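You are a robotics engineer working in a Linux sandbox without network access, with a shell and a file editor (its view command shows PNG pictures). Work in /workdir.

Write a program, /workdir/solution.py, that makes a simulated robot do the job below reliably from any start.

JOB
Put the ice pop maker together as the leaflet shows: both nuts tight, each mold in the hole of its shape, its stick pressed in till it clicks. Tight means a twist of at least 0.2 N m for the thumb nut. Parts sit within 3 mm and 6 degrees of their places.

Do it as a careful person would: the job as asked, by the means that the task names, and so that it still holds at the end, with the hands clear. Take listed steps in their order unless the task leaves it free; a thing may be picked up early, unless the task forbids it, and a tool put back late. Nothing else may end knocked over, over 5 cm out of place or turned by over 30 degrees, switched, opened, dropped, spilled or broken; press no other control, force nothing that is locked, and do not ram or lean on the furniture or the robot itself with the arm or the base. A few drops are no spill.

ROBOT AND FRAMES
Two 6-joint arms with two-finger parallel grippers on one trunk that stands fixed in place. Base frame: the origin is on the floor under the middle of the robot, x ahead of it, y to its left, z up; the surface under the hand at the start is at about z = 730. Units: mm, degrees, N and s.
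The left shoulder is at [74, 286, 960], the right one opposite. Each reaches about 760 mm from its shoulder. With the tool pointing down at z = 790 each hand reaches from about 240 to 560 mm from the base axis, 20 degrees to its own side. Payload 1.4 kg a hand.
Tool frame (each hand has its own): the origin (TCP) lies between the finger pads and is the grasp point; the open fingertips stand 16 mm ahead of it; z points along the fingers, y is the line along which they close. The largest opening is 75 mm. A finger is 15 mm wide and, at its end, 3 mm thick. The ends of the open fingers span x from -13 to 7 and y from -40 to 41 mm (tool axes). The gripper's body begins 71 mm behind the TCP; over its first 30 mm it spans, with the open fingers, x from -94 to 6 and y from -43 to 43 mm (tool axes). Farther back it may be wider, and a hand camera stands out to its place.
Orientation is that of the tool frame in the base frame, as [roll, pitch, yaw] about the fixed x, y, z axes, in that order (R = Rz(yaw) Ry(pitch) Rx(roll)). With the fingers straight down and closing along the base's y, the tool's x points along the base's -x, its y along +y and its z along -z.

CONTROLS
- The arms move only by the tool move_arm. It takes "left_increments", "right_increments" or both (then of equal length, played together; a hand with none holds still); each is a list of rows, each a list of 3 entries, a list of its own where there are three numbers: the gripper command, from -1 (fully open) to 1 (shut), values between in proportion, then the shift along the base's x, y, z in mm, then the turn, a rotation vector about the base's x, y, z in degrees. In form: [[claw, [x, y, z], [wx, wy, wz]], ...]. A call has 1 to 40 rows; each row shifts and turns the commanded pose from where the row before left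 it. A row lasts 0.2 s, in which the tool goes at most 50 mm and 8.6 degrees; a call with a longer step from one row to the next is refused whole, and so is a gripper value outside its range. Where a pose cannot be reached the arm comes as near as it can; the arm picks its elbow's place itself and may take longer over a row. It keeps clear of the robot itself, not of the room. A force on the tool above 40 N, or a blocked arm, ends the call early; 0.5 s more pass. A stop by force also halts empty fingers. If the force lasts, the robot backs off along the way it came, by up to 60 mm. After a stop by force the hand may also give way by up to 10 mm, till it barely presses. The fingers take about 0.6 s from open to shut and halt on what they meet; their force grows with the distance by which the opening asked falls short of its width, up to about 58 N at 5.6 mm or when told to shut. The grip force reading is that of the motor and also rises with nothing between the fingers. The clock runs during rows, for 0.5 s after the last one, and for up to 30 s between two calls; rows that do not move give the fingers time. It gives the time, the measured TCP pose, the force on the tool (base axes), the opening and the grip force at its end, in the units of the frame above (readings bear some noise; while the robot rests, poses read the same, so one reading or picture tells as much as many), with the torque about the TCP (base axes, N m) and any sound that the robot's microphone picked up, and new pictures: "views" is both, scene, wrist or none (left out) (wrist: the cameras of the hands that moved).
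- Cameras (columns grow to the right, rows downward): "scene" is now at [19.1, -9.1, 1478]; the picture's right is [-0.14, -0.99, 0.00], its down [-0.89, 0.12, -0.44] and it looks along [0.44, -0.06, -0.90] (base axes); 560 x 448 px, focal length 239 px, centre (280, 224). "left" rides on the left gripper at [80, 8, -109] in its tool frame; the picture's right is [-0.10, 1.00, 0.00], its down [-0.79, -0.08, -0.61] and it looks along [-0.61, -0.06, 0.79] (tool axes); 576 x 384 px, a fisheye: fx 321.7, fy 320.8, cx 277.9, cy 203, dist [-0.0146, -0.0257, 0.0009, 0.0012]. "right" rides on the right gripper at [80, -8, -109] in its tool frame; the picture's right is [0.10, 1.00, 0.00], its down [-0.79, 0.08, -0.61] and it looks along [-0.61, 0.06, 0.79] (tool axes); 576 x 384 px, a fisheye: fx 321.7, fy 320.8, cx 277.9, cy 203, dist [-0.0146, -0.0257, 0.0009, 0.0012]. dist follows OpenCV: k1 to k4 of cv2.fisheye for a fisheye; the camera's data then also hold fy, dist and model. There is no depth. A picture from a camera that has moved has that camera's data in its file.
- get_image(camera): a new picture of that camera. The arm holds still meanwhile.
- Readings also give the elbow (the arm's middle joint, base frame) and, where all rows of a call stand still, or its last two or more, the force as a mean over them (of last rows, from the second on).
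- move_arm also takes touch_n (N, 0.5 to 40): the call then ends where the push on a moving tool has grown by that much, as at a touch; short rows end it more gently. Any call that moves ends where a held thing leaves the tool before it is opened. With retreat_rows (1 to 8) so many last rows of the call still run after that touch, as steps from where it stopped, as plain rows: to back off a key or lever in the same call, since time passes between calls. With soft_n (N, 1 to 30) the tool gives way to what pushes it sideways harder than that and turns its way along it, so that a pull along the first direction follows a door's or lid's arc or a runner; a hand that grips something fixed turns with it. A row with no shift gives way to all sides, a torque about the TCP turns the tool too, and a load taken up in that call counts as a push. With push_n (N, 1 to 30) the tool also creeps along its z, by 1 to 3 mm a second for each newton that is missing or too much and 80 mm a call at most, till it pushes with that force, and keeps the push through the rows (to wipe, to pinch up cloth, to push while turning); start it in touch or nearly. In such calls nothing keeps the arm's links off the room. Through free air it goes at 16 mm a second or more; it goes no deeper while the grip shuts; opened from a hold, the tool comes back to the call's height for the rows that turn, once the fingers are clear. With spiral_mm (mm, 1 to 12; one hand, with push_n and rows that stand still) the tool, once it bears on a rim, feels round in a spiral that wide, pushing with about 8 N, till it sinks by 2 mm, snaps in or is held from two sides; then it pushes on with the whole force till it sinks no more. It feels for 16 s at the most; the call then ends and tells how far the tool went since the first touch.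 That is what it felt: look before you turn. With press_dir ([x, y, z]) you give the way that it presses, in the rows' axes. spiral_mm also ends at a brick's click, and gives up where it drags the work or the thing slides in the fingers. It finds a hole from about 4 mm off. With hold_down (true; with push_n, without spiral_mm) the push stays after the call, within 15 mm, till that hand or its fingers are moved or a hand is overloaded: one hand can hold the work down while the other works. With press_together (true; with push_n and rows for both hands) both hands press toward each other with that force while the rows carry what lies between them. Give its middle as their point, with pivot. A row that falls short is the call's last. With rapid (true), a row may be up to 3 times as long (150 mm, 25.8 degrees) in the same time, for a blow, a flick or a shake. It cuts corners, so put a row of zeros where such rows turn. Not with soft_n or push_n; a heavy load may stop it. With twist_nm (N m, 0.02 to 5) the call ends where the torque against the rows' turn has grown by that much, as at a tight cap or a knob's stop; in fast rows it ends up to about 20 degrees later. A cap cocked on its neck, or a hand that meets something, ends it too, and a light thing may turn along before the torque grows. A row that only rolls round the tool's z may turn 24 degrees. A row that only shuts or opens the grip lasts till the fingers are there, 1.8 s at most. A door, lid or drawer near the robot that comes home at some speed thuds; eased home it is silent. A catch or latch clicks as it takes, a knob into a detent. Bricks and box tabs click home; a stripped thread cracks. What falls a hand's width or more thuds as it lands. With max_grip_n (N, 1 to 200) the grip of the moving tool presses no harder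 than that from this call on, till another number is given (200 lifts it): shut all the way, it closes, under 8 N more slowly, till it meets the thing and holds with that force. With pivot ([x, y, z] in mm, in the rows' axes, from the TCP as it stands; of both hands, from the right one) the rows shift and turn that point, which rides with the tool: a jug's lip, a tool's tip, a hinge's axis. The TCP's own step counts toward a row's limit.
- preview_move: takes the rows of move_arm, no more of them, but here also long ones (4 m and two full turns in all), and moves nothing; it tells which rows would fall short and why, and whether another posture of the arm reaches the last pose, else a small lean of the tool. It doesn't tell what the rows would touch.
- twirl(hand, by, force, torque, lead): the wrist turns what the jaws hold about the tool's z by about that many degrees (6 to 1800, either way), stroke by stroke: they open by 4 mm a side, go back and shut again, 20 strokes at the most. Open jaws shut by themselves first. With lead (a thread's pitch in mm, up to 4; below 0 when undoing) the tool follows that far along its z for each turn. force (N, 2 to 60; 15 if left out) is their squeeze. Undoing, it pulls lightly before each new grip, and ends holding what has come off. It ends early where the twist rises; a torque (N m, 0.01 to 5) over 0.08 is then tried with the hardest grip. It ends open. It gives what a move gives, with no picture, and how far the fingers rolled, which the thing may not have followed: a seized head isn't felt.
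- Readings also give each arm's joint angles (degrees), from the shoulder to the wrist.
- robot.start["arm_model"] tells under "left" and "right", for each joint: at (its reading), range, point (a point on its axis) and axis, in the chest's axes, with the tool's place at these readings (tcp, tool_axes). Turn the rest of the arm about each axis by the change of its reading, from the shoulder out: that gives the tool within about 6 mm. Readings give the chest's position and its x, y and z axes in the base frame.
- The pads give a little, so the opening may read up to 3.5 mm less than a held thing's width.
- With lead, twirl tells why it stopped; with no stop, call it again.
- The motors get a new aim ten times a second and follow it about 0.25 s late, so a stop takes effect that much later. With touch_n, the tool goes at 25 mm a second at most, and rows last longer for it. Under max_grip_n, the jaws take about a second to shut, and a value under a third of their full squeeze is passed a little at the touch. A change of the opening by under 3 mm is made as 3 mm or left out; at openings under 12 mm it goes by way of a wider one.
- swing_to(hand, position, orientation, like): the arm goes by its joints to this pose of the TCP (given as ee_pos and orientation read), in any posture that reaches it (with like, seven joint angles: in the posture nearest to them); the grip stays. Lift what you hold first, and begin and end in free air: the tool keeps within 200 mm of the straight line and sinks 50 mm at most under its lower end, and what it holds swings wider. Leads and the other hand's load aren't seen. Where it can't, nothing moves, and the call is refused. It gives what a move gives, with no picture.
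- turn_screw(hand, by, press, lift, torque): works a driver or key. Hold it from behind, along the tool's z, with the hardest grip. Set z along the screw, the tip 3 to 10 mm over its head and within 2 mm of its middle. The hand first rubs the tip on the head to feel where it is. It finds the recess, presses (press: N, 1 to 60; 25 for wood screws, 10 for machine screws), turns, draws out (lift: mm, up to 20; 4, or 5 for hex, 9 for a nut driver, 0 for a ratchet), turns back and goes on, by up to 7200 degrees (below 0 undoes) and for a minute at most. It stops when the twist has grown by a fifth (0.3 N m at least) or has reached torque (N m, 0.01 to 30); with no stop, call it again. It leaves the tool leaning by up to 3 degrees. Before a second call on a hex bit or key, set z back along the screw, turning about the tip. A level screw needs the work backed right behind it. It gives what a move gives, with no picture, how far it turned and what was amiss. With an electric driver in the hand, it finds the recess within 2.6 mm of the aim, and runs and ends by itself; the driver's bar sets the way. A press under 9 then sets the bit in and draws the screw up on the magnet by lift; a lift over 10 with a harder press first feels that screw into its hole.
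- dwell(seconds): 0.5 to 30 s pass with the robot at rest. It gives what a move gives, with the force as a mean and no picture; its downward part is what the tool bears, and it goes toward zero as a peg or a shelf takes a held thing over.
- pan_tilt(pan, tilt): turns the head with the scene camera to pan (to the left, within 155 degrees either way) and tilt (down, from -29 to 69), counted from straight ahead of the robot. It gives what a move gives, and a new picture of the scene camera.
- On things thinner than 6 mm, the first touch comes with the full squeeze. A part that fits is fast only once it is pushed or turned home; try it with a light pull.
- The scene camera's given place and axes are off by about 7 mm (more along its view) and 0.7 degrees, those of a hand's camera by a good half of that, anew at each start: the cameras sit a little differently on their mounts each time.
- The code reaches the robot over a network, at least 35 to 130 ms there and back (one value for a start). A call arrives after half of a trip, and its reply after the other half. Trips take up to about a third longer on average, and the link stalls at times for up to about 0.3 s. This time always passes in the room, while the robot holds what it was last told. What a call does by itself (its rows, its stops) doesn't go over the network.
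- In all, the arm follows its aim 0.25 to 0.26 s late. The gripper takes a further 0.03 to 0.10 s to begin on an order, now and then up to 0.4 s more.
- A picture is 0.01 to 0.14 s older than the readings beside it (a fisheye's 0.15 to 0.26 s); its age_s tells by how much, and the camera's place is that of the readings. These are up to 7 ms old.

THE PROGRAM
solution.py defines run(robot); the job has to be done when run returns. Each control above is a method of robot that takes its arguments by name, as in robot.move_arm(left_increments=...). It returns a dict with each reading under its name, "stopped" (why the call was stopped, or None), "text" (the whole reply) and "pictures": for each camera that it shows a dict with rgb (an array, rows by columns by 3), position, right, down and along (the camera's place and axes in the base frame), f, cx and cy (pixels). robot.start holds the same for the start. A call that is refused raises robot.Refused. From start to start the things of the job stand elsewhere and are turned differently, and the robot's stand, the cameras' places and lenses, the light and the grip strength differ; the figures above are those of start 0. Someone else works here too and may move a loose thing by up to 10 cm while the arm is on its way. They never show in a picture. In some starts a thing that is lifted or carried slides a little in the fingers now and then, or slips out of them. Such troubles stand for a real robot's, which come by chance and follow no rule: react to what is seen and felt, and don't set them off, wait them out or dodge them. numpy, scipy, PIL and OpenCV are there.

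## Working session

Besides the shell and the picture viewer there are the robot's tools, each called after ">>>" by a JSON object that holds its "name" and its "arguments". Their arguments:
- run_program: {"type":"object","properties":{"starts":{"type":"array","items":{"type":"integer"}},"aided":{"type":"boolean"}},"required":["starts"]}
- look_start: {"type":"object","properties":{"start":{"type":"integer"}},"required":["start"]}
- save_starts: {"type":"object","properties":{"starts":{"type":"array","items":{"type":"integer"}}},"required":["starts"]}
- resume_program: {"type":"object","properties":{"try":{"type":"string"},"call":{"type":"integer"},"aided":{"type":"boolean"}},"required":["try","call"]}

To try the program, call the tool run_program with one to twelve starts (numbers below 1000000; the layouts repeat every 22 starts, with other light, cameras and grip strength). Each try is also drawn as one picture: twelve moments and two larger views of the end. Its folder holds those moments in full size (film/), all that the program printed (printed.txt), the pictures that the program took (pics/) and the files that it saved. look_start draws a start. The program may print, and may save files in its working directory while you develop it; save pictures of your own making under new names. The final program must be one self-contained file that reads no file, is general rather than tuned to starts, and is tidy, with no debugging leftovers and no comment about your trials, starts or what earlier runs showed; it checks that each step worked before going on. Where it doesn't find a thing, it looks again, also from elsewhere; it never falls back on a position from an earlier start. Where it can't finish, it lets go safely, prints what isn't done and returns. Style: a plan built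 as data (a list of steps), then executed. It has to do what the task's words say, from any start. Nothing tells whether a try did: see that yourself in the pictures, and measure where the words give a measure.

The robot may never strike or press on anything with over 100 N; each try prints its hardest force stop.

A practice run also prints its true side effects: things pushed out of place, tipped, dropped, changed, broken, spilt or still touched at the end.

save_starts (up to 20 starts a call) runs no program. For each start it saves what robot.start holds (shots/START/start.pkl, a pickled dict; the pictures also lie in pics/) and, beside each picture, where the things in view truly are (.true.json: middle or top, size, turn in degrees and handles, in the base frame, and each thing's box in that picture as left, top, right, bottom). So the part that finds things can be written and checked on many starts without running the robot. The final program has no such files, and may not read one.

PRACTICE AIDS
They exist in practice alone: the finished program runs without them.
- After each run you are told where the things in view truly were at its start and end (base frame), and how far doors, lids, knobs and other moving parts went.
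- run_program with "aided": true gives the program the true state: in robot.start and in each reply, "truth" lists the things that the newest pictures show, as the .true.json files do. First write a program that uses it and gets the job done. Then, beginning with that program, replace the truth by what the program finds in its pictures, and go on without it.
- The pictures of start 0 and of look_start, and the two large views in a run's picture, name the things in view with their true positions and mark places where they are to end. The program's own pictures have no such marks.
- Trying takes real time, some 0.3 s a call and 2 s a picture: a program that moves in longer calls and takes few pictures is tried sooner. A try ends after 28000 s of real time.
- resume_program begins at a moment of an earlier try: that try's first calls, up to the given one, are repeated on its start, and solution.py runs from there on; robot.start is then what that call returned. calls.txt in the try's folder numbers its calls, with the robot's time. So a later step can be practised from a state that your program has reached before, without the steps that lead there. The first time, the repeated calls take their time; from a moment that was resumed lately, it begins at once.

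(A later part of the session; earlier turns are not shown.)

```bash
cd /workdir; cat src/k_seats.py src/l_handling.py
```

```text
# ------------------------------------------------------------------ where the parts belong

NUT_STARTS, NUT_ENDS, NUT_PINCH = STUD_TOP - 6.5, STAND_TOP + PLATE_TOP, 90.0
WAIST = 42.0  # A flat mold grips the blade of a stick that has less than so far still to go.
TOWARD = {"left": Y, "right": -Y, "far": X, "near": -X}


def turned(at, turns):
    return pose(rot(Z, turns), at)


def farthest(body, points, where):
    """Of some points in a thing's frame, the one that lies most to a side of the table."""
    return max(points, key=lambda point: apply(body.T, point) @ TOWARD[where])


def built_in(world, kind, where):
    for body in world.all(kind):
        if body.home == where:
            return body
    raise Failure(f"the {where} {kind} is not in its place")


def sweep(world, hand, stand):
    """The tool's poses, 4 degrees apart, through which a hand can turn a nut clockwise on a stand."""
    poses = stand.T @ turned((0, 0, NUT_PINCH), -np.arange(0, 720, 4)) @ pose(DOWN, -DOWN @ PAD)
    space = Space(world, hand, alone=True)
    free = (space.arm.solve(poses)[1] > 6) & (space.arm.solve(shifted(poses, 30 * Z))[1] > 2)
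    free &= space.room(poses, 40.0) > 3
    runs = [list(run) for is_free, run in itertools.groupby(range(len(poses)), free.__getitem__) if is_free]
    return poses[max(runs, key=len, default=[])]


def seat_of(world, kind, where):
    form, base = kind.split()[0], world.one("base")
    if kind == "stand":
        at = farthest(base, [(end * STUD_X, 0, SOCKET_FLOOR) for end in (1, -1)], where)
        return Seat(base, turned(at, (0, 180)), [(SOCKET_TOP - SOCKET_FLOOR, 0.7)], 50)
    if kind == "plate":
        return Seat(base, turned((0, 0, SOCKET_FLOOR + STAND_TOP), (0, 180)), [(STUD_TOP - STAND_TOP, 0.7)], 50)
    if kind == "nut":
        stand = built_in(world, "stand", where)
        spans = {hand: len(sweep(world, hand, stand)) for hand in HANDS}
        hands = [hand for hand in HANDS if spans[hand] >= np.clip(max(spans.values()), 15, 35)]
        return Seat(stand, turned(NUT_STARTS * Z, range(0, 360, 30)), [(STUD_TOP - NUT_STARTS, 0.7)], 6, hands)
    plate = built_in(world, "plate", "top")
    if family(kind) == "mold":
        at = farthest(plate, [at for hole, at in HOLES if hole == form], where) + (PLATE_TOP - COLLAR) * Z
        turns = range(0, 360, {"round": 30, "square": 90, "flat": 180}[form])
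        return Seat(plate, turned(at, turns), [(COLLAR, 1.5), (14, 1.0)], 62)
    mold = built_in(world, form + " mold", where)
    lengthwise = azimuth(mold.T[:3, :3].T @ plate.T[:3, 0])
    turn_by = lengthwise if form == "round" else 90 * round(lengthwise / 90)
    poses = turned((MOLD_TOP - CAP) * Z, (turn_by, turn_by + 180))
    if form == "flat":
        return Seat(mold, poses, [(CAP, 1.5)], 50, force=26)
    return Seat(mold, poses, [(CAP, 1.5), (CAP - PLUG + 1, 0.9)], 80)


def rack_seats(world):
    """The holes of the rack in which no stick stands, the nearest first."""
    rack = world.one("rack")
    caps = [apply(stick.T, PLUG * Z) for stick in world.all("stick")]
    return [Seat(rack, turned(at - PLUG * Z, range(0, 360, 30)), [(PLUG, 1.0)], 95)
            for at in RACK_HOLES if all(norm(cap - apply(rack.T, at)) > 25 for cap in caps)]


def misfit(body, seat):
    """How far a part's middle lies beside and over its place in a seat, and how much it leans there."""
    T = invert(seat.parent.T) @ body.T
    off = apply(T, body.shape.centre) - apply(seat.poses[0], body.shape.centre)
    return norm(off[:2]), off[2], angle(T[:3, 2], Z)


def sits(body, seat, margin=1.0):
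    beside, over, lean = misfit(body, seat)
    heights = {"stand": (-4, 4), "nut": (NUT_ENDS - NUT_STARTS, 0), "stick": (0, WAIST if seat.force else 2)}
    lowest, highest = heights.get(family(body.kind), (0, 0))
    return beside < 6 * margin and lowest - 3 * margin < over < highest + 2.5 * margin and lean < 6 * margin
# ------------------------------------------------------------------ taking, carrying and letting go

GRIP_FORCE = {"base": 50, "rack": 50, "stand": 50, "plate": 200, "nut": 40, "mold": 25, "stick": 50}
NUDGED = np.array([1.5, 1.5, 0.3, 0.5, 0.5, 2.5])


def sliding_room(world, body, by, riders=()):
    """The least room that a thing has while it slides along the table by so much."""
    space = Space(world, "left", [body, *riders], alone=True)
    space.floor -= 50
    return space.piece_room(body.shape, shifted(body.T, along([by], 20))).min()


class Handler(Surveyor):
    """Takes things and moves them."""

    whim, rack_place = 0.0, None

    def confirm(self, body, hand):
        """Looks at a thing that is about to be taken, and makes sure that it is where it was."""
        world, before = self.world, body.T
        world.loosen([body], NUDGED)
        pictures = self.look(hand)
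        wanted = 0.65 if body.kind == "nut" and self.whim < 1 else 0.5
        if body.support < wanted and not body.arm and not body.home:
            world.refit(pictures, body)
            body.doubted |= body.evidence > 20 and body.support < 0.4
        self.expect_no_surprise()
        self.check_bore(body, pictures)
        if norm(gap(before, body.T)[0]) > 10 or angle(before[:3, 2], body.T[:3, 2]) > 8:
            body.doubted |= body.kind == "nut" and not body.arm and not body.home
            raise Failure(f"the {body.kind} has moved")

    def check_bore(self, body, pictures):
        if body.kind == "nut" and self.world.turn_up(pictures, body):
            raise Failure("the nut is the other way up")

    def disturb(self, body):
        """Takes in that the fingers may have shifted a thing, which is then looked for anew if it lies loose."""
        self.world.loosen([body], 2 * NUDGED)
        if not body.arm and not body.home:
            body.doubted = True
            self.world.loosen([self.world.one("rack")], NUDGED * LEVEL)

    def widest(self, body, hand, local, least):
        """The widest opening from the least up with which the fingers have room on their way in."""
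        openings = np.minimum(least + np.array([14, 9, 4, 0]), FULL_OPEN)
        space = Space(self.world, hand, [body])
        room = np.min([space.room(np.tile(backed(body.T @ local, distance), (4, 1, 1)), openings)
                       for distance in (0, 15, 32, STAND_OFF)], 0)
        return openings[np.minimum(room, (openings - least) / 2 + 4.5).argmax()]

    def reach(self, body, hand, local, opening):
        """Brings the open fingers round a thing, to a pose in its frame."""
        self.openings[hand] = opening
        self.travel(hand, backed(body.T @ local, STAND_OFF), alone=not body.arm)
        self.confirm(body, hand)
        self.slide(hand, backed(body.T @ local, 32))
        self.settle(hand, backed(body.T @ local, 26), 1.5, 1.0, 1)
        self.slide(hand, body.T @ local, pace=5)
        self.settle(hand, body.T @ local, 1.5, 1.2, 4)
        if norm(gap(self.arms[hand].reading, self.aims[hand])[0]) < 10:
            self.settle(hand, body.T @ local, 3, 3, 2)
        if norm(gap(self.arms[hand].T, body.T @ local)[0]) > 5:
            self.disturb(body)
            raise Failure(f"the {hand} hand does not get to the {body.kind}")

    def pinch(self, body, hold):
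        """Brings the fingers round a thing and shuts them on it; higher up if they meet a mold's collar."""
        hand, arm = hold.hand, self.arms[hold.hand]
        local, least = hold.askew or (hold.T, hold.width + AJAR)
        self.reach(body, hand, local, self.widest(body, hand, local, least))
        self.open_to(hand, 0, max_grip_n=GRIP_FORCE[family(body.kind)])
        if family(body.kind) == "mold" and hold.T[2, 3] > COLLAR and arm.opening > hold.width + 3.5:
            self.open_to(hand, arm.opening + AJAR)
            self.settle(hand, arm.T @ pose(at=3.5 * hold.T[2, :3]), 1.5, 1.2, 2)
            self.open_to(hand, 0)
        if not max(hold.width - 5, 0.8) < arm.opening < hold.width + 3.5:
            self.disturb(body)
            raise Failure(f"the {body.kind} is not between the fingers")

    def note_held(self, body, hold):
        """Takes in that the fingers have shut on a thing, which centres it and turns it flat to them."""
        world, arm = self.world, self.arms[hold.hand]
        T, axes, pad = arm.T @ invert(hold.T), arm.T[:3, :3], apply(arm.T, PAD)
        if hold.askew:
            world.put(body, T, np.array([2.5, 1, 2.5, 3, 6, 3]), arm, axes, pad)
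        else:
            world.pass_to(body, arm)
            world.loosen([body], np.array([0.4, 3, 0.4, 3, 1.5, 3]), axes, pad)
            world.tie(body, T, arm, np.array([4, 0.3, 4, 0.4, 6, 0.4]), axes, pad)

    def check_hold(self, body, wary=False):
        """Makes sure by a picture how a thing lies in the fingers."""
        pictures = self.look(body.arm.hand, wary)
        self.expect_no_surprise()
        self.check_bore(body, pictures)

    def take(self, body, hold):
        """Takes a thing out of its place; if it is caught on the way, it is put back."""
        hand, arm, way = hold.hand, self.arms[hold.hand], hold.exit
        self.pinch(body, hold)
        self.note_held(body, hold)
        body.home = None
        if hold.askew:
            self.relax(hand)
            self.look(hand)
        if hold.askew or body.T[2, 2] < 0.97:
            way = Planner(self.world, body).way_out() or way
        poses = [arm.T, *shifted(arm.T, along([unit(way[0]) * min(norm(way[0]), 7), *way], 30))]
        for count, T in enumerate(poses[1:]):
            self.slide(hand, T, pace=7, rest=0)
            lag = gap(arm.reading, self.aims[hand])[0]
            if norm(lag[:2]) > 12 or lag[2] > 20:
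                self.relax(hand)
                for back in poses[count::-1]:
                    self.slide(hand, back, pace=7, rest=0)
                self.let_go(hand)
                self.disturb(body)
                raise Failure(f"the {body.kind} is caught on its way out")
        self.check_hold(body)

    def let_go(self, hand):
        """Opens the fingers and draws them back."""
        arm = self.arms[hand]
        self.world.jolt(arm)
        if arm.load:
            self.world.pass_to(arm.load, None)
        self.open_to(hand, arm.opening + AJAR + 2)
        self.slide(hand, backed(arm.T, 50), pace=8)

    def hand_over(self, body, leg):
        giver = body.arm.hand
        self.travel(giver, leg.T @ invert(body.grip))
        self.check_hold(body)
        self.pinch(body, leg.next)
        self.note_held(body, leg.next)
        self.let_go(giver)
        self.world.jolt(body.arm)
        self.park(giver)
        self.check_hold(body)

    def put_down(self, body, T):
        """Sets a held thing down on a flat place."""
        hand = body.arm.hand
        self.travel(hand, shifted(T, 30 * Z) @ invert(body.grip))
        self.look(hand)
        self.line_up(body, shifted(T, 6 * Z), 3)
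        self.lower(hand, body.T[2, 3] - T[2, 3] + 3)
        self.let_go(hand)
        rest = shifted(T, (body.T[:3, 3] - T[:3, 3]) * (1, 1, 0))
        self.world.put(body, rest, np.array([3, 3, 1, 1, 1, 4] if T[2, 2] > 0.99 else [4, 4, 3, 6, 6, 6]))
        self.look(hand)

    def lay_aside(self, body):
        """Frees the hand that holds a thing, by putting the thing wherever it can rest."""
        planner = Planner(self.world, body)
        T = planner.resting_place(planner.held())
        if T is None:
            raise Failure(f"there is no place to put the {body.kind} down")
        self.put_down(body, T)

    def nudge(self, body, hold):
        """Pushes a thing along with the fingertips, after which it has to be found anew."""
        arm, (by,) = self.arms[hold.hand], hold.exit
        self.reach(body, hold.hand, hold.T, hold.width)
        start = arm.T
        for step in along([by], 20):
            self.slide(hold.hand, shifted(start, step), pace=4)
        body.T, body.doubted = shifted(body.T, (arm.T - start)[:3, 3] * (1, 1, 0) - 5 * unit(by)), True
        self.world.loosen([body], 4 * NUDGED)
        self.slide(hold.hand, shifted(arm.T, -5 * unit(by)))
        self.slide(hold.hand, backed(arm.T, 50), pace=8)
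        raise Failure(f"the {body.kind} had to be pushed into the open")

    def drag(self, body, near, by, riders=()):
        """Slides the base or the rack along the table by a socket near a point, with what rides on it."""
        every, holds, group = grasps_of(body.kind), [], [body, *riders]
        poses = body.T @ every.poses
        for hand in HANDS:
            costs = hardship(Space(self.world, hand, alone=True), [poses, backed(poses, STAND_OFF)], every.widths + AJAR)
            stages = [shifted(poses, by / 2), shifted(poses, by), backed(shifted(poses, by), 50)]
            costs += hardship(Space(self.world, hand, group, alone=True), stages, every.widths + AJAR)
            costs += every.costs + poses[:, 2, 2] + norm(poses[:, :3, 3] - near) / 100
            costs += self.whim * CHANCE.random(len(costs))
            holds += [Hold(hand, every.poses[i], every.widths[i], costs[i]) for i in best_of(costs, poses, 1)]
        if not holds:
            raise Failure(f"no hand reaches the {body.kind}")
        hold = min(holds, key=lambda hold: hold.cost)
        hand, arm = hold.hand, self.arms[hold.hand]
        self.pinch(body, hold)
        start = arm.T
        for pace in (6, 3):
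            self.slide(hand, shifted(start, by), pace)
        for each in group:
            each.T = twist(np.concatenate(gap(start, arm.T)) * LEVEL, start[:3, 3]) @ each.T
        self.world.loosen(group, np.array([2, 2, 0.1, 0.05, 0.05, 3]), about=arm.T[:3, 3])
        self.relax(hand)
        self.let_go(hand)
        self.look(hand)
        self.expect_no_surprise()

    def cargo(self, rack):
        """The loose parts that rest on the rack."""
        return [body for body in self.world.bodies if body.kind in PARTS and not body.arm and not body.home
                and (abs(apply(invert(rack.T), body.centre)[:2]) < 115).all()]

    def draw_rack(self, part, cost):
        """Slides the rack nearer, if a part on it costs much less to take then; tells whether it did."""
        world, rack = self.world, self.world.one("rack")
        cargo, by = self.cargo(rack), (world.table[0, 0] + 70 - rack.T[0, 3]) * X
        if part not in cargo or norm(by) < 50 or self.whim > 2:
            return False
        with imagined([rack, *cargo], by):
            if Planner(world, part).least_cost() > min(cost - 2.5, HARD):
                return False
        if sliding_room(world, rack, by, cargo) < 8:
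            if self.whim < 1:
                raise Failure("other things lie in the way of the rack")
            return False
        self.rack_place = self.rack_place or tuple(rack.T[:3, 3])
        self.drag(rack, rack.centre, by, cargo)
        return True

    def fetch(self, bodies, seat):
        """Gets one of some parts into a hand that can seat it; gives the part and its pose in the seat."""
        for load in [arm.load for arm in self.arms.values() if arm.load and arm.load not in bodies]:
            self.lay_aside(load)
        bodies = [body for body in bodies if body.arm] or bodies
        for _ in range(7):
            legs = [(body, Planner(self.world, body, self.whim).leg(seat)) for body in bodies]
            body, leg = min(legs, key=lambda each: each[1].cost if each[1] else np.inf)
            cost = leg.hold.cost + 2 * min(self.whim, 1) if leg and leg.to != "nudge" else np.inf
            if cost > HARD and self.draw_rack(body, cost):
                continue
            if not leg:
                break
            bodies = [body]
            if leg.to == "nudge":
                self.nudge(body, leg.hold)
            if not body.arm:
                self.take(body, leg.hold)
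                shift, rotation = gap(leg.hold.T, invert(body.grip))
                if norm(shift) > 6 or norm(rotation) > 10:
                    continue
            if leg.to == "seat":
                return body, leg.T
            if leg.to == "over":
                self.hand_over(body, leg)
            else:
                self.put_down(body, leg.T)
        raise Failure(f"no way is found to bring the {bodies[0].kind} to its place")

    def withdraw(self, hand):
        """Gets a hand out of a tight spot, back along its fingers or upward."""
        arm, space = self.arms[hand], Space(self.world, hand)
        load = arm.load and (arm.load.shape, arm.load.grip)
        if not load and self.openings[hand] == 0:
            self.relax(hand)
            self.open_to(hand, arm.opening + AJAR + 5)
        if space.room([arm.T], load=load)[0] > 12:
            return
        plain, aslant = [Z] if load else [-arm.T[:3, 2], Z], unit(rot(Z, range(0, 360, 45)) @ X + Z / 3)
        ways = []
        for bonus, directions in ((8, plain), (0, aslant)):
            for length, direction in itertools.product((50, 90), directions):
                poses = np.array(between(arm.T, shifted(arm.T, length * direction), 10, 9))
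                if arm.solve(poses)[1].min() > 1:
                    room = space.room(poses, load=load)
                    ways.append((bonus + min(room[-1], 15) + 3 * min(room.min(), 6), poses[-1]))
        if ways:
            self.slide(hand, max(ways, key=lambda way: way[0])[1], pace=7)

    def off_by(self, body, T, level):
        """How far a thing lies sideways from where it would be at pose T, from its underside up to a level."""
        low, high = body.shape.solids[0].low, body.shape.solids[0].high
        corners = block((low[0], high[0]), (low[1], high[1]), (0, level)) * (0.85, 0.5, 1)
        return norm((apply(body.T, corners) - apply(T, corners))[:, :2]).max()

    def line_up(self, body, T, within, level=0.0, tries=6):
        """Brings a held thing to T, until it lies no more than so far to the side or meets something below."""
        hand = body.arm.hand
        while tries > 0:
            above = max(body.T[2, 3] - T[2, 3] - 12, 0)
            self.slide(hand, shifted(T, above * Z) @ invert(body.grip), pace=6)
            tries -= 0.25 if above else 1
            if self.strain(hand) > 9 or self.off_by(body, T, level) < within and abs(body.T[2, 3] - T[2, 3]) < 2:
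                break

    def sink(self, body, T, ease):
        """Lowers a held thing to T by short steps, unless it meets something and the strain grows beyond ease."""
        hand = body.arm.hand
        for _ in range(5):
            above = body.T[2, 3] - T[2, 3]
            if above > 1.5 and self.strain(hand) < ease:
                self.slide(hand, shifted(T, max(above - 7, 0) * Z) @ invert(body.grip), pace=2.5)

    def lower(self, hand, depth):
        """Aims the tool so much lower, less by what it presses on something already."""
        depth -= max(self.strain(hand) - 4, 0)
        self.steer(hand, [shifted(self.aims[hand], -depth * Z)], 3, 9)
```

```bash
cd /workdir; cat src/m_fitting.py src/n_job.py src/o_run.py
```

```text
# ------------------------------------------------------------------ fitting the parts

SEATED, SETTLING = np.array([0.6, 0.6, 0.4, 0.6, 0.6, 1.5]), np.array([1.5, 1.5, 2.5, 1.5, 1.5, 1.5])
NUT_OPENING, TIGHT = 40.0, 0.33


class Fitter(Handler):
    """Puts parts into their seats, screws them on and presses them home."""

    def feel_for(self, body, height):
        """Circles ever wider with a held thing that bears on a rim, until its middle sinks below a height."""
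        hand = body.arm.hand
        aim, circle = self.aims[hand], rot(Z, range(0, 360, 30)) @ X
        for radius in (3, 4.5) if body.kind == "nut" else (4, 5.5, 7, 8.5, 10):  # A stud sways along with a nut.
            self.steer(hand, [shifted(aim, radius * way) for way in circle], 8, 8, 0)
            if body.centre[2] < height:
                break
        self.steer(hand, [aim], 8, 8)

    def insert(self, body, seat, T):
        """Lowers a held part into its seat, past each rim on the way, and keeps hold of it."""
        hand, body.goal = body.arm.hand, seat.parent.T @ T

        def over(height):
            return shifted(seat.parent.T @ T, height * Z)

        def level(height):
            return apply(over(height), body.shape.centre)[2]

        self.travel(hand, over(seat.gates[0][0] + 14) @ invert(body.grip))
        for gate, play in seat.gates:
            past, deep = gate - min(gate / 2, 7), gate - min(gate + 1, 12)
            for attempt in range(10 if body.kind == "nut" else 6):
                if attempt or body.centre[2] > level(gate + 20):
                    self.line_up(body, over(gate + 9), 2)
                self.check_hold(body, wary=attempt in (2, 4))
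                astray = CHANCE.normal(size=6) * (1, 1, 0, 0, 0, 30 / body.shape.radius) * 0.4 * (attempt % 6)
                self.line_up(body, over(gate + 3) @ twist(astray), play, seat.gates[0][0] - gate)
                ease = self.strain(hand) + 4
                self.sink(body, over(deep) @ twist(astray), ease)
                if body.centre[2] > level(past):
                    self.feel_for(body, level(gate - 3))
                    self.sink(body, shifted(body.T, (level(deep) - body.centre[2]) * Z), ease)
                if body.centre[2] < level(past):
                    break
                self.world.jolt(body.arm)
                self.world.loosen([seat.parent], SEATED)
                self.world.slip(body, 2)
                if body.kind == "stand":  # Seen end-on, its distance is unsure; the rim tells its height.
                    on_rim = shifted(body.T, (level(gate) - body.centre[2]) * Z)
                    self.world.tie(body, on_rim, seat.parent, np.array([30, 30, 1.5, 30, 30, 30]), np.eye(3), body.centre)
                self.lower(hand, -10)
            else:
                raise Failure(f"the {body.kind} does not go in")
        if seat.force:
            self.line_up(body, over(WAIST + 4), 2)
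            return self.wedge(body, seat, over)
        if gate > 25:
            self.line_up(body, over(6), 2, tries=1)
        self.sink(body, shifted(body.T, (level(-4) - body.centre[2]) * Z), ease)
        if body.centre[2] > level(4) and family(body.kind) != "stick":
            self.feel_for(body, level(3))

    def inward(self, stick):
        """The way to push on a stick: down, and a little toward the plate's middle lest the assembly tip."""
        plate = self.world.one("plate")
        return unit(-0.18 * plate.T[:3, 1] * np.sign(apply(invert(plate.T), stick.centre)[1]) - Z)

    def drive(self, body, hand, way, depth, forces):
        """Pushes the tool down by a depth, harder while it is held up, unless a thing clicks; gives the last force."""
        arm, start, touch = self.arms[hand], self.aims[hand], self.arms[hand].reading[:3, 3]
        gone, stage = 0.0, 0
        for _ in range(50):
            force = forces[stage]
            aim = links(hand, straining(hand, shifted(start, -(gone + 4) * Z), force * way))[0]
            through, way_gone = self.steer(hand, [aim], 7, 2, 2), touch - arm.reading[:3, 3]
            stage = max(stage + int(way_gone[2] < gone + 2.5) - int(way_gone[2] > gone + 6), 0)
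            gone = way_gone[2]
            if body.clicked or not through or gone > depth or stage == len(forces) or norm(way_gone[:2]) > 12:
                break
        self.steer(hand, [shifted(start, -gone * Z)], 20, 5)
        self.world.jolt(arm)
        self.world.shake()
        return force

    def wedge(self, stick, seat, over):
        """Pushes a held stick into a mold that grips its blade, with a look before and another on the way."""
        hand = stick.arm.hand
        for goal in (11, -8):
            self.look(hand)
            height = misfit(stick, seat)[1]
            if not stick.clicked:
                self.line_up(stick, over(min(height, WAIST)), 1.0, CAP, 3)
                self.drive(stick, hand, self.inward(stick), height - goal, np.arange(0, seat.force + 1, 2))

    def set_in(self, body, seat, T):
        """Puts a held part into its seat, lets go of it and makes sure that it sits there."""
        world, hand = self.world, body.arm.hand
        self.insert(body, seat, T)
        self.lower(hand, 0)
        self.let_go(hand)
        world.loosen([body], SETTLING)
        world.shake(0.5)
        self.look(hand)
        margin = 2 if seat.parent.kind == "rack" else 1
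        if not sits(body, seat, margin):
            world.loosen([body], 2 * SETTLING)
            self.scan(hand, apply(body.T, body.shape.skin(120)[0]), 2, near=170, flattest=75)
        self.expect_no_surprise()
        if not sits(body, seat, margin):
            raise Failure(f"the {body.kind} does not sit in its place")
        if family(body.kind) != "stick":
            T = seat.parent.T @ T
            world.tie(body, T, seat.parent, SEATED, T[:3, :3], T[:3, 3])

    def lay_aside(self, body):
        """Frees the hand that holds a thing; a stick goes into the rack if it can."""
        for seat in rack_seats(self.world) if family(body.kind) == "stick" and not body.doubted else ():
            leg = Planner(self.world, body).leg(seat)
            if leg and leg.to == "seat":
                return self.set_in(body, seat, leg.T)
        return super().lay_aside(body)

    def twist_nut(self, hand, stand, degrees, press=0.0, **options):
        """Turns the tool clockwise about a stud, pressing down by so much for all but the last of the way."""
        T, turns = self.arms[hand].T, np.linspace(0, degrees, 1 + math.ceil(degrees / 8))[1:]
        about = stand.T @ turned(np.zeros(3), -turns) @ invert(stand.T)
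        sunk = press * (turns < degrees - 20)
        return self.follow(hand, shifted(about @ T, -sunk[:, None] * Z), 8.5, **options)

    def start_nut(self, nut, seat):
        """Sets a held nut on its stud and gives it the first turn."""
        hand, stand = nut.arm.hand, seat.parent
        poses = sweep(self.world, hand, stand)
        self.insert(nut, seat, turned(NUT_STARTS * Z, azimuth((invert(stand.T) @ poses[1] @ nut.grip)[:3, 0])))
        if not sits(nut, seat, 1.3):
            raise Failure("the nut has gone down beside the stud")
        self.twist_nut(hand, stand, 4 * len(poses) - 12, twist_nm=0.2)
        self.lower(hand, 0)
        self.world.jolt(nut.arm)
        self.world.pass_to(nut, None)
        self.world.put(nut, stand.T @ pose(at=NUT_STARTS * Z), SEATED)

    def regrip_nut(self, hand, poses, index, force):
        """Opens the fingers round a nut, rolls them to one of the poses of the sweep and shuts them again."""
        arm = self.arms[hand]
        self.open_to(hand, NUT_OPENING)
        now = (poses[:, :3, 0] @ arm.T[:3, 0]).argmax()
        way = np.linspace(now, index, 1 + math.ceil(abs(now - index) / 4)).round().astype(int)
        self.follow(hand, poses[way], 20, rapid=True)
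        self.settle(hand, poses[index], 1.5, 1.5, 2)
        self.open_to(hand, 0, max_grip_n=force)
        if not 21 < arm.opening < 30:
            raise Failure("the nut is not between the fingers")

    def tighten(self, hand, stand, poses):
        """Turns a nut on in small steps with a hard grip; tells whether the twist has risen far enough."""
        self.regrip_nut(hand, poses, max(len(poses) // 2 - 10, 0), 200)
        torques = [0.0]
        while len(torques) < 24 and min(torques[-2:]) < TIGHT and torques[-1] < TIGHT + 0.09:
            self.twist_nut(hand, stand, 3)
            torques.append(self.reply[hand + "_torque"][2])
        self.relax(hand)
        return np.sort(torques)[-3:].mean() > TIGHT - 0.05

    def screw_down(self, nut, seat, hand):
        """Turns a nut that sits on its stud, stroke by stroke, until it is tight."""
        world, arm, stand = self.world, self.arms[hand], seat.parent
        poses = sweep(world, hand, stand)
        if norm(arm.T[:3, 3] - poses[0, :3, 3]) > 10:
            self.reach(nut, hand, invert(nut.T) @ poses[0], NUT_OPENING)
        for _ in range(10 + 900 // len(poses)):
            self.regrip_nut(hand, poses, 0, 15)
            if self.twist_nut(hand, stand, 4 * len(poses) - 8, 3, twist_nm=0.15):
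                continue
            self.open_to(hand, NUT_OPENING)
            world.shake()
            world.put(nut, stand.T @ pose(at=(NUT_ENDS + 1.5) * Z), np.array([1, 1, 2.5, 1, 1, 1]))
            self.look(hand)
            poses = sweep(world, hand, stand)
            if apply(invert(stand.T), nut.T[:3, 3])[2] < NUT_ENDS + 3 and self.tighten(hand, stand, poses):
                self.let_go(hand)
                world.shake(2)
                self.look(hand)
                return
        raise Failure("the nut does not come tight")

    def pressing(self, body, sites, force):
        """The best hand, pose in a thing's frame and opening with which the fingertips bear on one of some sites."""
        options, tips = [], block((-4.5, 5.8), (0,), FINGERTIP[2:])
        for (point, axis, opening, cost), side, lean in itertools.product(sites, (1, -1), range(-40, 41, 5)):
            along_fingers = rot(axis, lean) @ -Z
            R = np.c_[np.cross(side * axis, along_fingers), side * axis, along_fingers]
            lowest = min(tips @ R.T, key=lambda tip: tip[2]) if lean else R @ FINGERTIP
            options.append((pose(R, point - lowest), opening, cost + (lean / 40) ** 2))
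        every = Grasps(*map(np.array, zip(*options)))
        poses, best = body.T @ every.poses, (np.inf,)
        for hand in HANDS:
            space = Space(self.world, hand, [body], alone=True)
            costs = hardship(space, [backed(poses, distance) for distance in (0, 25, STAND_OFF)], every.widths)
            costs += every.costs + yielding(hand, poses, force) + self.whim * CHANCE.random(len(costs))
            if costs.min() < best[0]:
                best = costs.min(), hand, every.poses[costs.argmin()], every.widths[costs.argmin()]
        if len(best) == 1:
            raise Failure(f"no hand can press on the {body.kind}")
        return best[1:]

    def press(self, body, sites, way, height, forces):
        """Pushes with the fingertips on a thing that has so far still to go; gives the last force."""
        hand, local, opening = self.pressing(body, sites, forces[-1] * way)
        world, arm = self.world, self.arms[hand]
        self.reach(body, hand, shifted(local, 4 * Z), opening)
        self.lower(hand, 4)
        force = self.drive(body, hand, way, height + 14, forces)
        body.T = shifted(body.T, -np.clip((body.T @ local - arm.T)[2, 3], 0, height) * Z)
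        self.slide(hand, backed(arm.T, STAND_OFF), pace=8)
        world.shake(1.5)
        world.loosen([body], np.array([0.5, 0.5, 2, 1, 1, 1]))
        self.look(hand)
        return force

    def press_home(self, stick, seat):
        """Pushes on a stick's cap at both sides of the handle until it clicks."""
        sites, height = [((CAP + 4) * Z, X, 27, 0), ((CAP + 4) * Z, Y, 17, 1)], max(misfit(stick, seat)[1], 0)
        forces = (6, 12, 17, 21, 25, 29, 33, 37) if height < 8 else (*range(0, 20, 2), 22, 26, 30, 34)
        force = self.press(stick, sites, self.inward(stick), height, forces)
        if not stick.clicked and (misfit(stick, seat)[1] > 0.8 or force < 29):
            raise Failure(f"the {stick.kind} does not click")

    def straighten(self):
        """Presses the plate level again, if the stands have rocked in their sockets and stuck there."""
        base, plate = self.world.one("base"), built_in(self.world, "plate", "top")
        for ends in ((1, -1), (1,), (-1,), ()):
            rise = plate.T[:3, 1] @ base.T[:3, 2]
            if abs(rise) < 2.2 * RAD:
                return
            sites = [(np.array([end * 112, 25 * np.sign(rise), PLATE_TOP]), axis, 3, 0)
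                     for end in ends for axis in rot(Z, range(0, 180, 30)) @ X]
            if sites:
                self.press(plate, sites, -Z, 0, (8, 16, 22))
        raise Failure("the plate does not lie level")
# ------------------------------------------------------------------ the job

# Steps of one stage may be taken in any order; a stage begins when the one before it is done.
Step = collections.namedtuple("Step", "stage action kind where", defaults=["", ""])
PLAN = [
    Step(0, "survey"),
    Step(1, "draw_near", "base"),
    Step(2, "stand_up", "sticks"),
    *[Step(3, "place", "stand", where) for where in ("left", "right")],
    Step(4, "place", "plate", "top"),
    *[Step(5, "screw", "nut", where) for where in ("right", "left")],
    *[Step(6, "place", form + " mold", where) for where in ("far", "near") for form in FORMS],
    *[Step(7, "plug", form + " stick", where) for where in ("far", "near") for form in FORMS],
    Step(8, "put_back", "rack"),
    Step(9, "inspect"),
]
ATTEMPTS, WITHIN_REACH = 18, 440.0


class Job(Fitter):
    """The actions of the plan, and its execution."""

    done = ()

    def pull_for(self, base):
        """The shift that brings the base's sockets to where a hand reaches down on them, and the one that needs it."""
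        farthest_pull = min(self.world.table[0, 0] + 70 - base.T[0, 3], 0)
        shifts = block(np.arange(0, farthest_pull - 1, -10), (0, -15, 15, 30, 45), (0,))
        sockets = apply(base.T, block((STUD_X, -STUD_X), (0,), (0,))) + shifts[:, None]
        beyond = np.min([norm((sockets - foot)[..., :2]) for foot in ARM_FOOT.values()], 0) - WITHIN_REACH
        beyond = np.maximum(beyond, sockets[..., 0] - WITHIN_REACH).clip(0)
        rooms = np.array([sliding_room(self.world, base, by) for by in shifts])
        costs = 4 * beyond.max(1) + norm(shifts * (0.5, 1, 0)) + 8 * (min(rooms[0], 20) - rooms).clip(0)
        best = costs.argmin() if costs[0] - costs.min() > 35 else 0
        return shifts[best], sockets[0, beyond[0].argmax()]

    def draw_near(self, kind, _):
        base = self.world.one(kind)
        for _ in range(3):
            by, socket = self.pull_for(base)
            if not by.any():
                break
            self.drag(base, socket, by)

    def stand_up(self, *_):
        """Stands those sticks in the rack that would be hard to get at once the assembly is in the way."""
        world = self.world
        for stick in [stick for stick in world.all("stick") if stick.arm or stick.T[2, 2] < 0.9]:
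            if not stick.arm:
                gone = [body for body in world.bodies if body.kind in COUNTS]
                assembly = world.add("assembly", world.one("base").T, np.zeros(6))
                later = Planner(world, stick, without=gone).least_cost()
                world.remove(assembly)
                if later < 6 + 2 * self.whim or later < Planner(world, stick).least_cost() + 1.5:
                    continue
            for seat in rack_seats(world)[:3]:
                if Planner(world, stick, self.whim).leg(seat):
                    self.set_in(stick, seat, self.fetch([stick], seat)[1])
                    break

    def occupant(self, kind, where):
        """The part that is in a place, if there is one."""
        bodies = self.world.all(kind)
        if all(body.home != where for body in bodies):
            with contextlib.suppress(Failure):
                seat = seat_of(self.world, kind, where)
                for body in [body for body in bodies if not body.home and not body.arm and sits(body, seat)][:1]:
                    body.home = where
        return next((body for body in bodies if body.home == where), None)

    def spares(self, kind):
        bodies = [body for body in self.world.all(kind) if not body.home]
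        if not bodies:
            raise Failure(f"no {kind} is found")
        return bodies

    def place(self, kind, where):
        if kind.split()[0] in FORMS and not any(arm.load for arm in self.arms.values()):
            self.straighten()
        seat, body = seat_of(self.world, kind, where), self.occupant(kind, where)
        if not body:
            body, T = self.fetch(self.spares(kind), seat)
            self.set_in(body, seat, T)
            body.home = where
        return body, seat

    def screw(self, kind, where):
        seat, nut = seat_of(self.world, kind, where), self.occupant(kind, where)
        if nut:
            hand = max(HANDS, key=lambda hand: len(sweep(self.world, hand, seat.parent)))
        else:
            nut, _ = self.fetch(self.spares(kind), seat)
            hand = nut.arm.hand
            self.start_nut(nut, seat)
            nut.home = where
        self.screw_down(nut, seat, hand)

    def plug(self, kind, where):
        stick, seat = self.place(kind, where)
        if not stick.clicked:
            self.press_home(stick, seat)

    def put_back(self, kind, _):
        """Slides the rack back to its place, if it was drawn nearer."""
        rack = self.world.one(kind)
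        for _ in range(3):
            if not self.rack_place or norm(self.rack_place - rack.T[:3, 3]) < 20:
                return
            self.drag(rack, rack.centre, (self.rack_place - rack.T[:3, 3]) * (1, 1, 0), self.cargo(rack))
        raise Failure("the rack does not go back to its place")

    def inspect(self, *_):
        """Looks the assembly over from both sides, and makes sure that every part is still in its place."""
        world = self.world
        world.shake()
        points = apply(world.one("plate").T, block(np.linspace(-120, 120, 7), (-43, 43), (25,)))
        for hand in HANDS:
            self.scan(hand, points, 2, flattest=70)
        self.expect_no_surprise()
        self.straighten()
        for body in world.built():
            if body.kind.split()[0] in FORMS and not sits(body, seat_of(world, body.kind, body.home), 1.5):
                body.home = None
                raise Failure(f"a {body.kind} has come out of its place")
        for hand in HANDS:
            self.park(hand)

    def recover(self, keep):
        """Gets the hands clear, puts down what they hold unless it is to be kept, and looks round."""
        for _ in range(4):
            try:
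                for hand in HANDS:
                    self.withdraw(hand)
                for body in [arm.load for arm in self.arms.values() if arm.load]:
                    if body.doubted or not keep:
                        self.lay_aside(body)
                if self.done:
                    self.review()
                return
            except Exception as failure:
                print("While recovering:", failure)

    def attempt(self, step, count):
        """Tries a step; tells whether it worked."""
        self.whim = min(0.5 * count, 3)
        try:
            getattr(self, step.action)(step.kind, step.where)
            return True
        except Exception as failure:
            print(f"{describe(step)}, attempt {count + 1}: {failure}")
            self.recover(keep=count % 3 < 2 and count + 1 < ATTEMPTS)
            return False

    def execute(self, plan):
        """Takes the steps stage by stage, a failed one again after the others; gives those that are not done."""
        counts, step = collections.Counter(), None
        while True:
            self.done = [each for each in self.done if not each.where or self.occupant(each.kind, each.where)]
            left = [each for each in plan if each not in self.done]
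            ready = [each for each in left if each.stage == left[0].stage and counts[each] < ATTEMPTS]
            if not ready:
                return left
            if step not in ready or not any(arm.load for arm in self.arms.values()):
                step = min(ready, key=lambda each: counts[each] // 2)
            if self.attempt(step, counts[step]):
                self.done.append(step)
            counts[step] += 1

    def finish(self):
        self.recover(keep=False)
        with contextlib.suppress(Failure):
            self.put_back("rack", "")
        for hand in HANDS:
            with contextlib.suppress(Failure):
                self.park(hand)


def describe(step):
    return " ".join(word for word in (step.action.replace("_", " "), step.where, step.kind) if word)
def run(robot):
    job = Job(robot)
    left = job.execute(PLAN)
    if left:
        job.finish()
        print("Not done:", "; ".join(describe(step) for step in left))
    else:
        print("The ice pop maker is assembled.")
```

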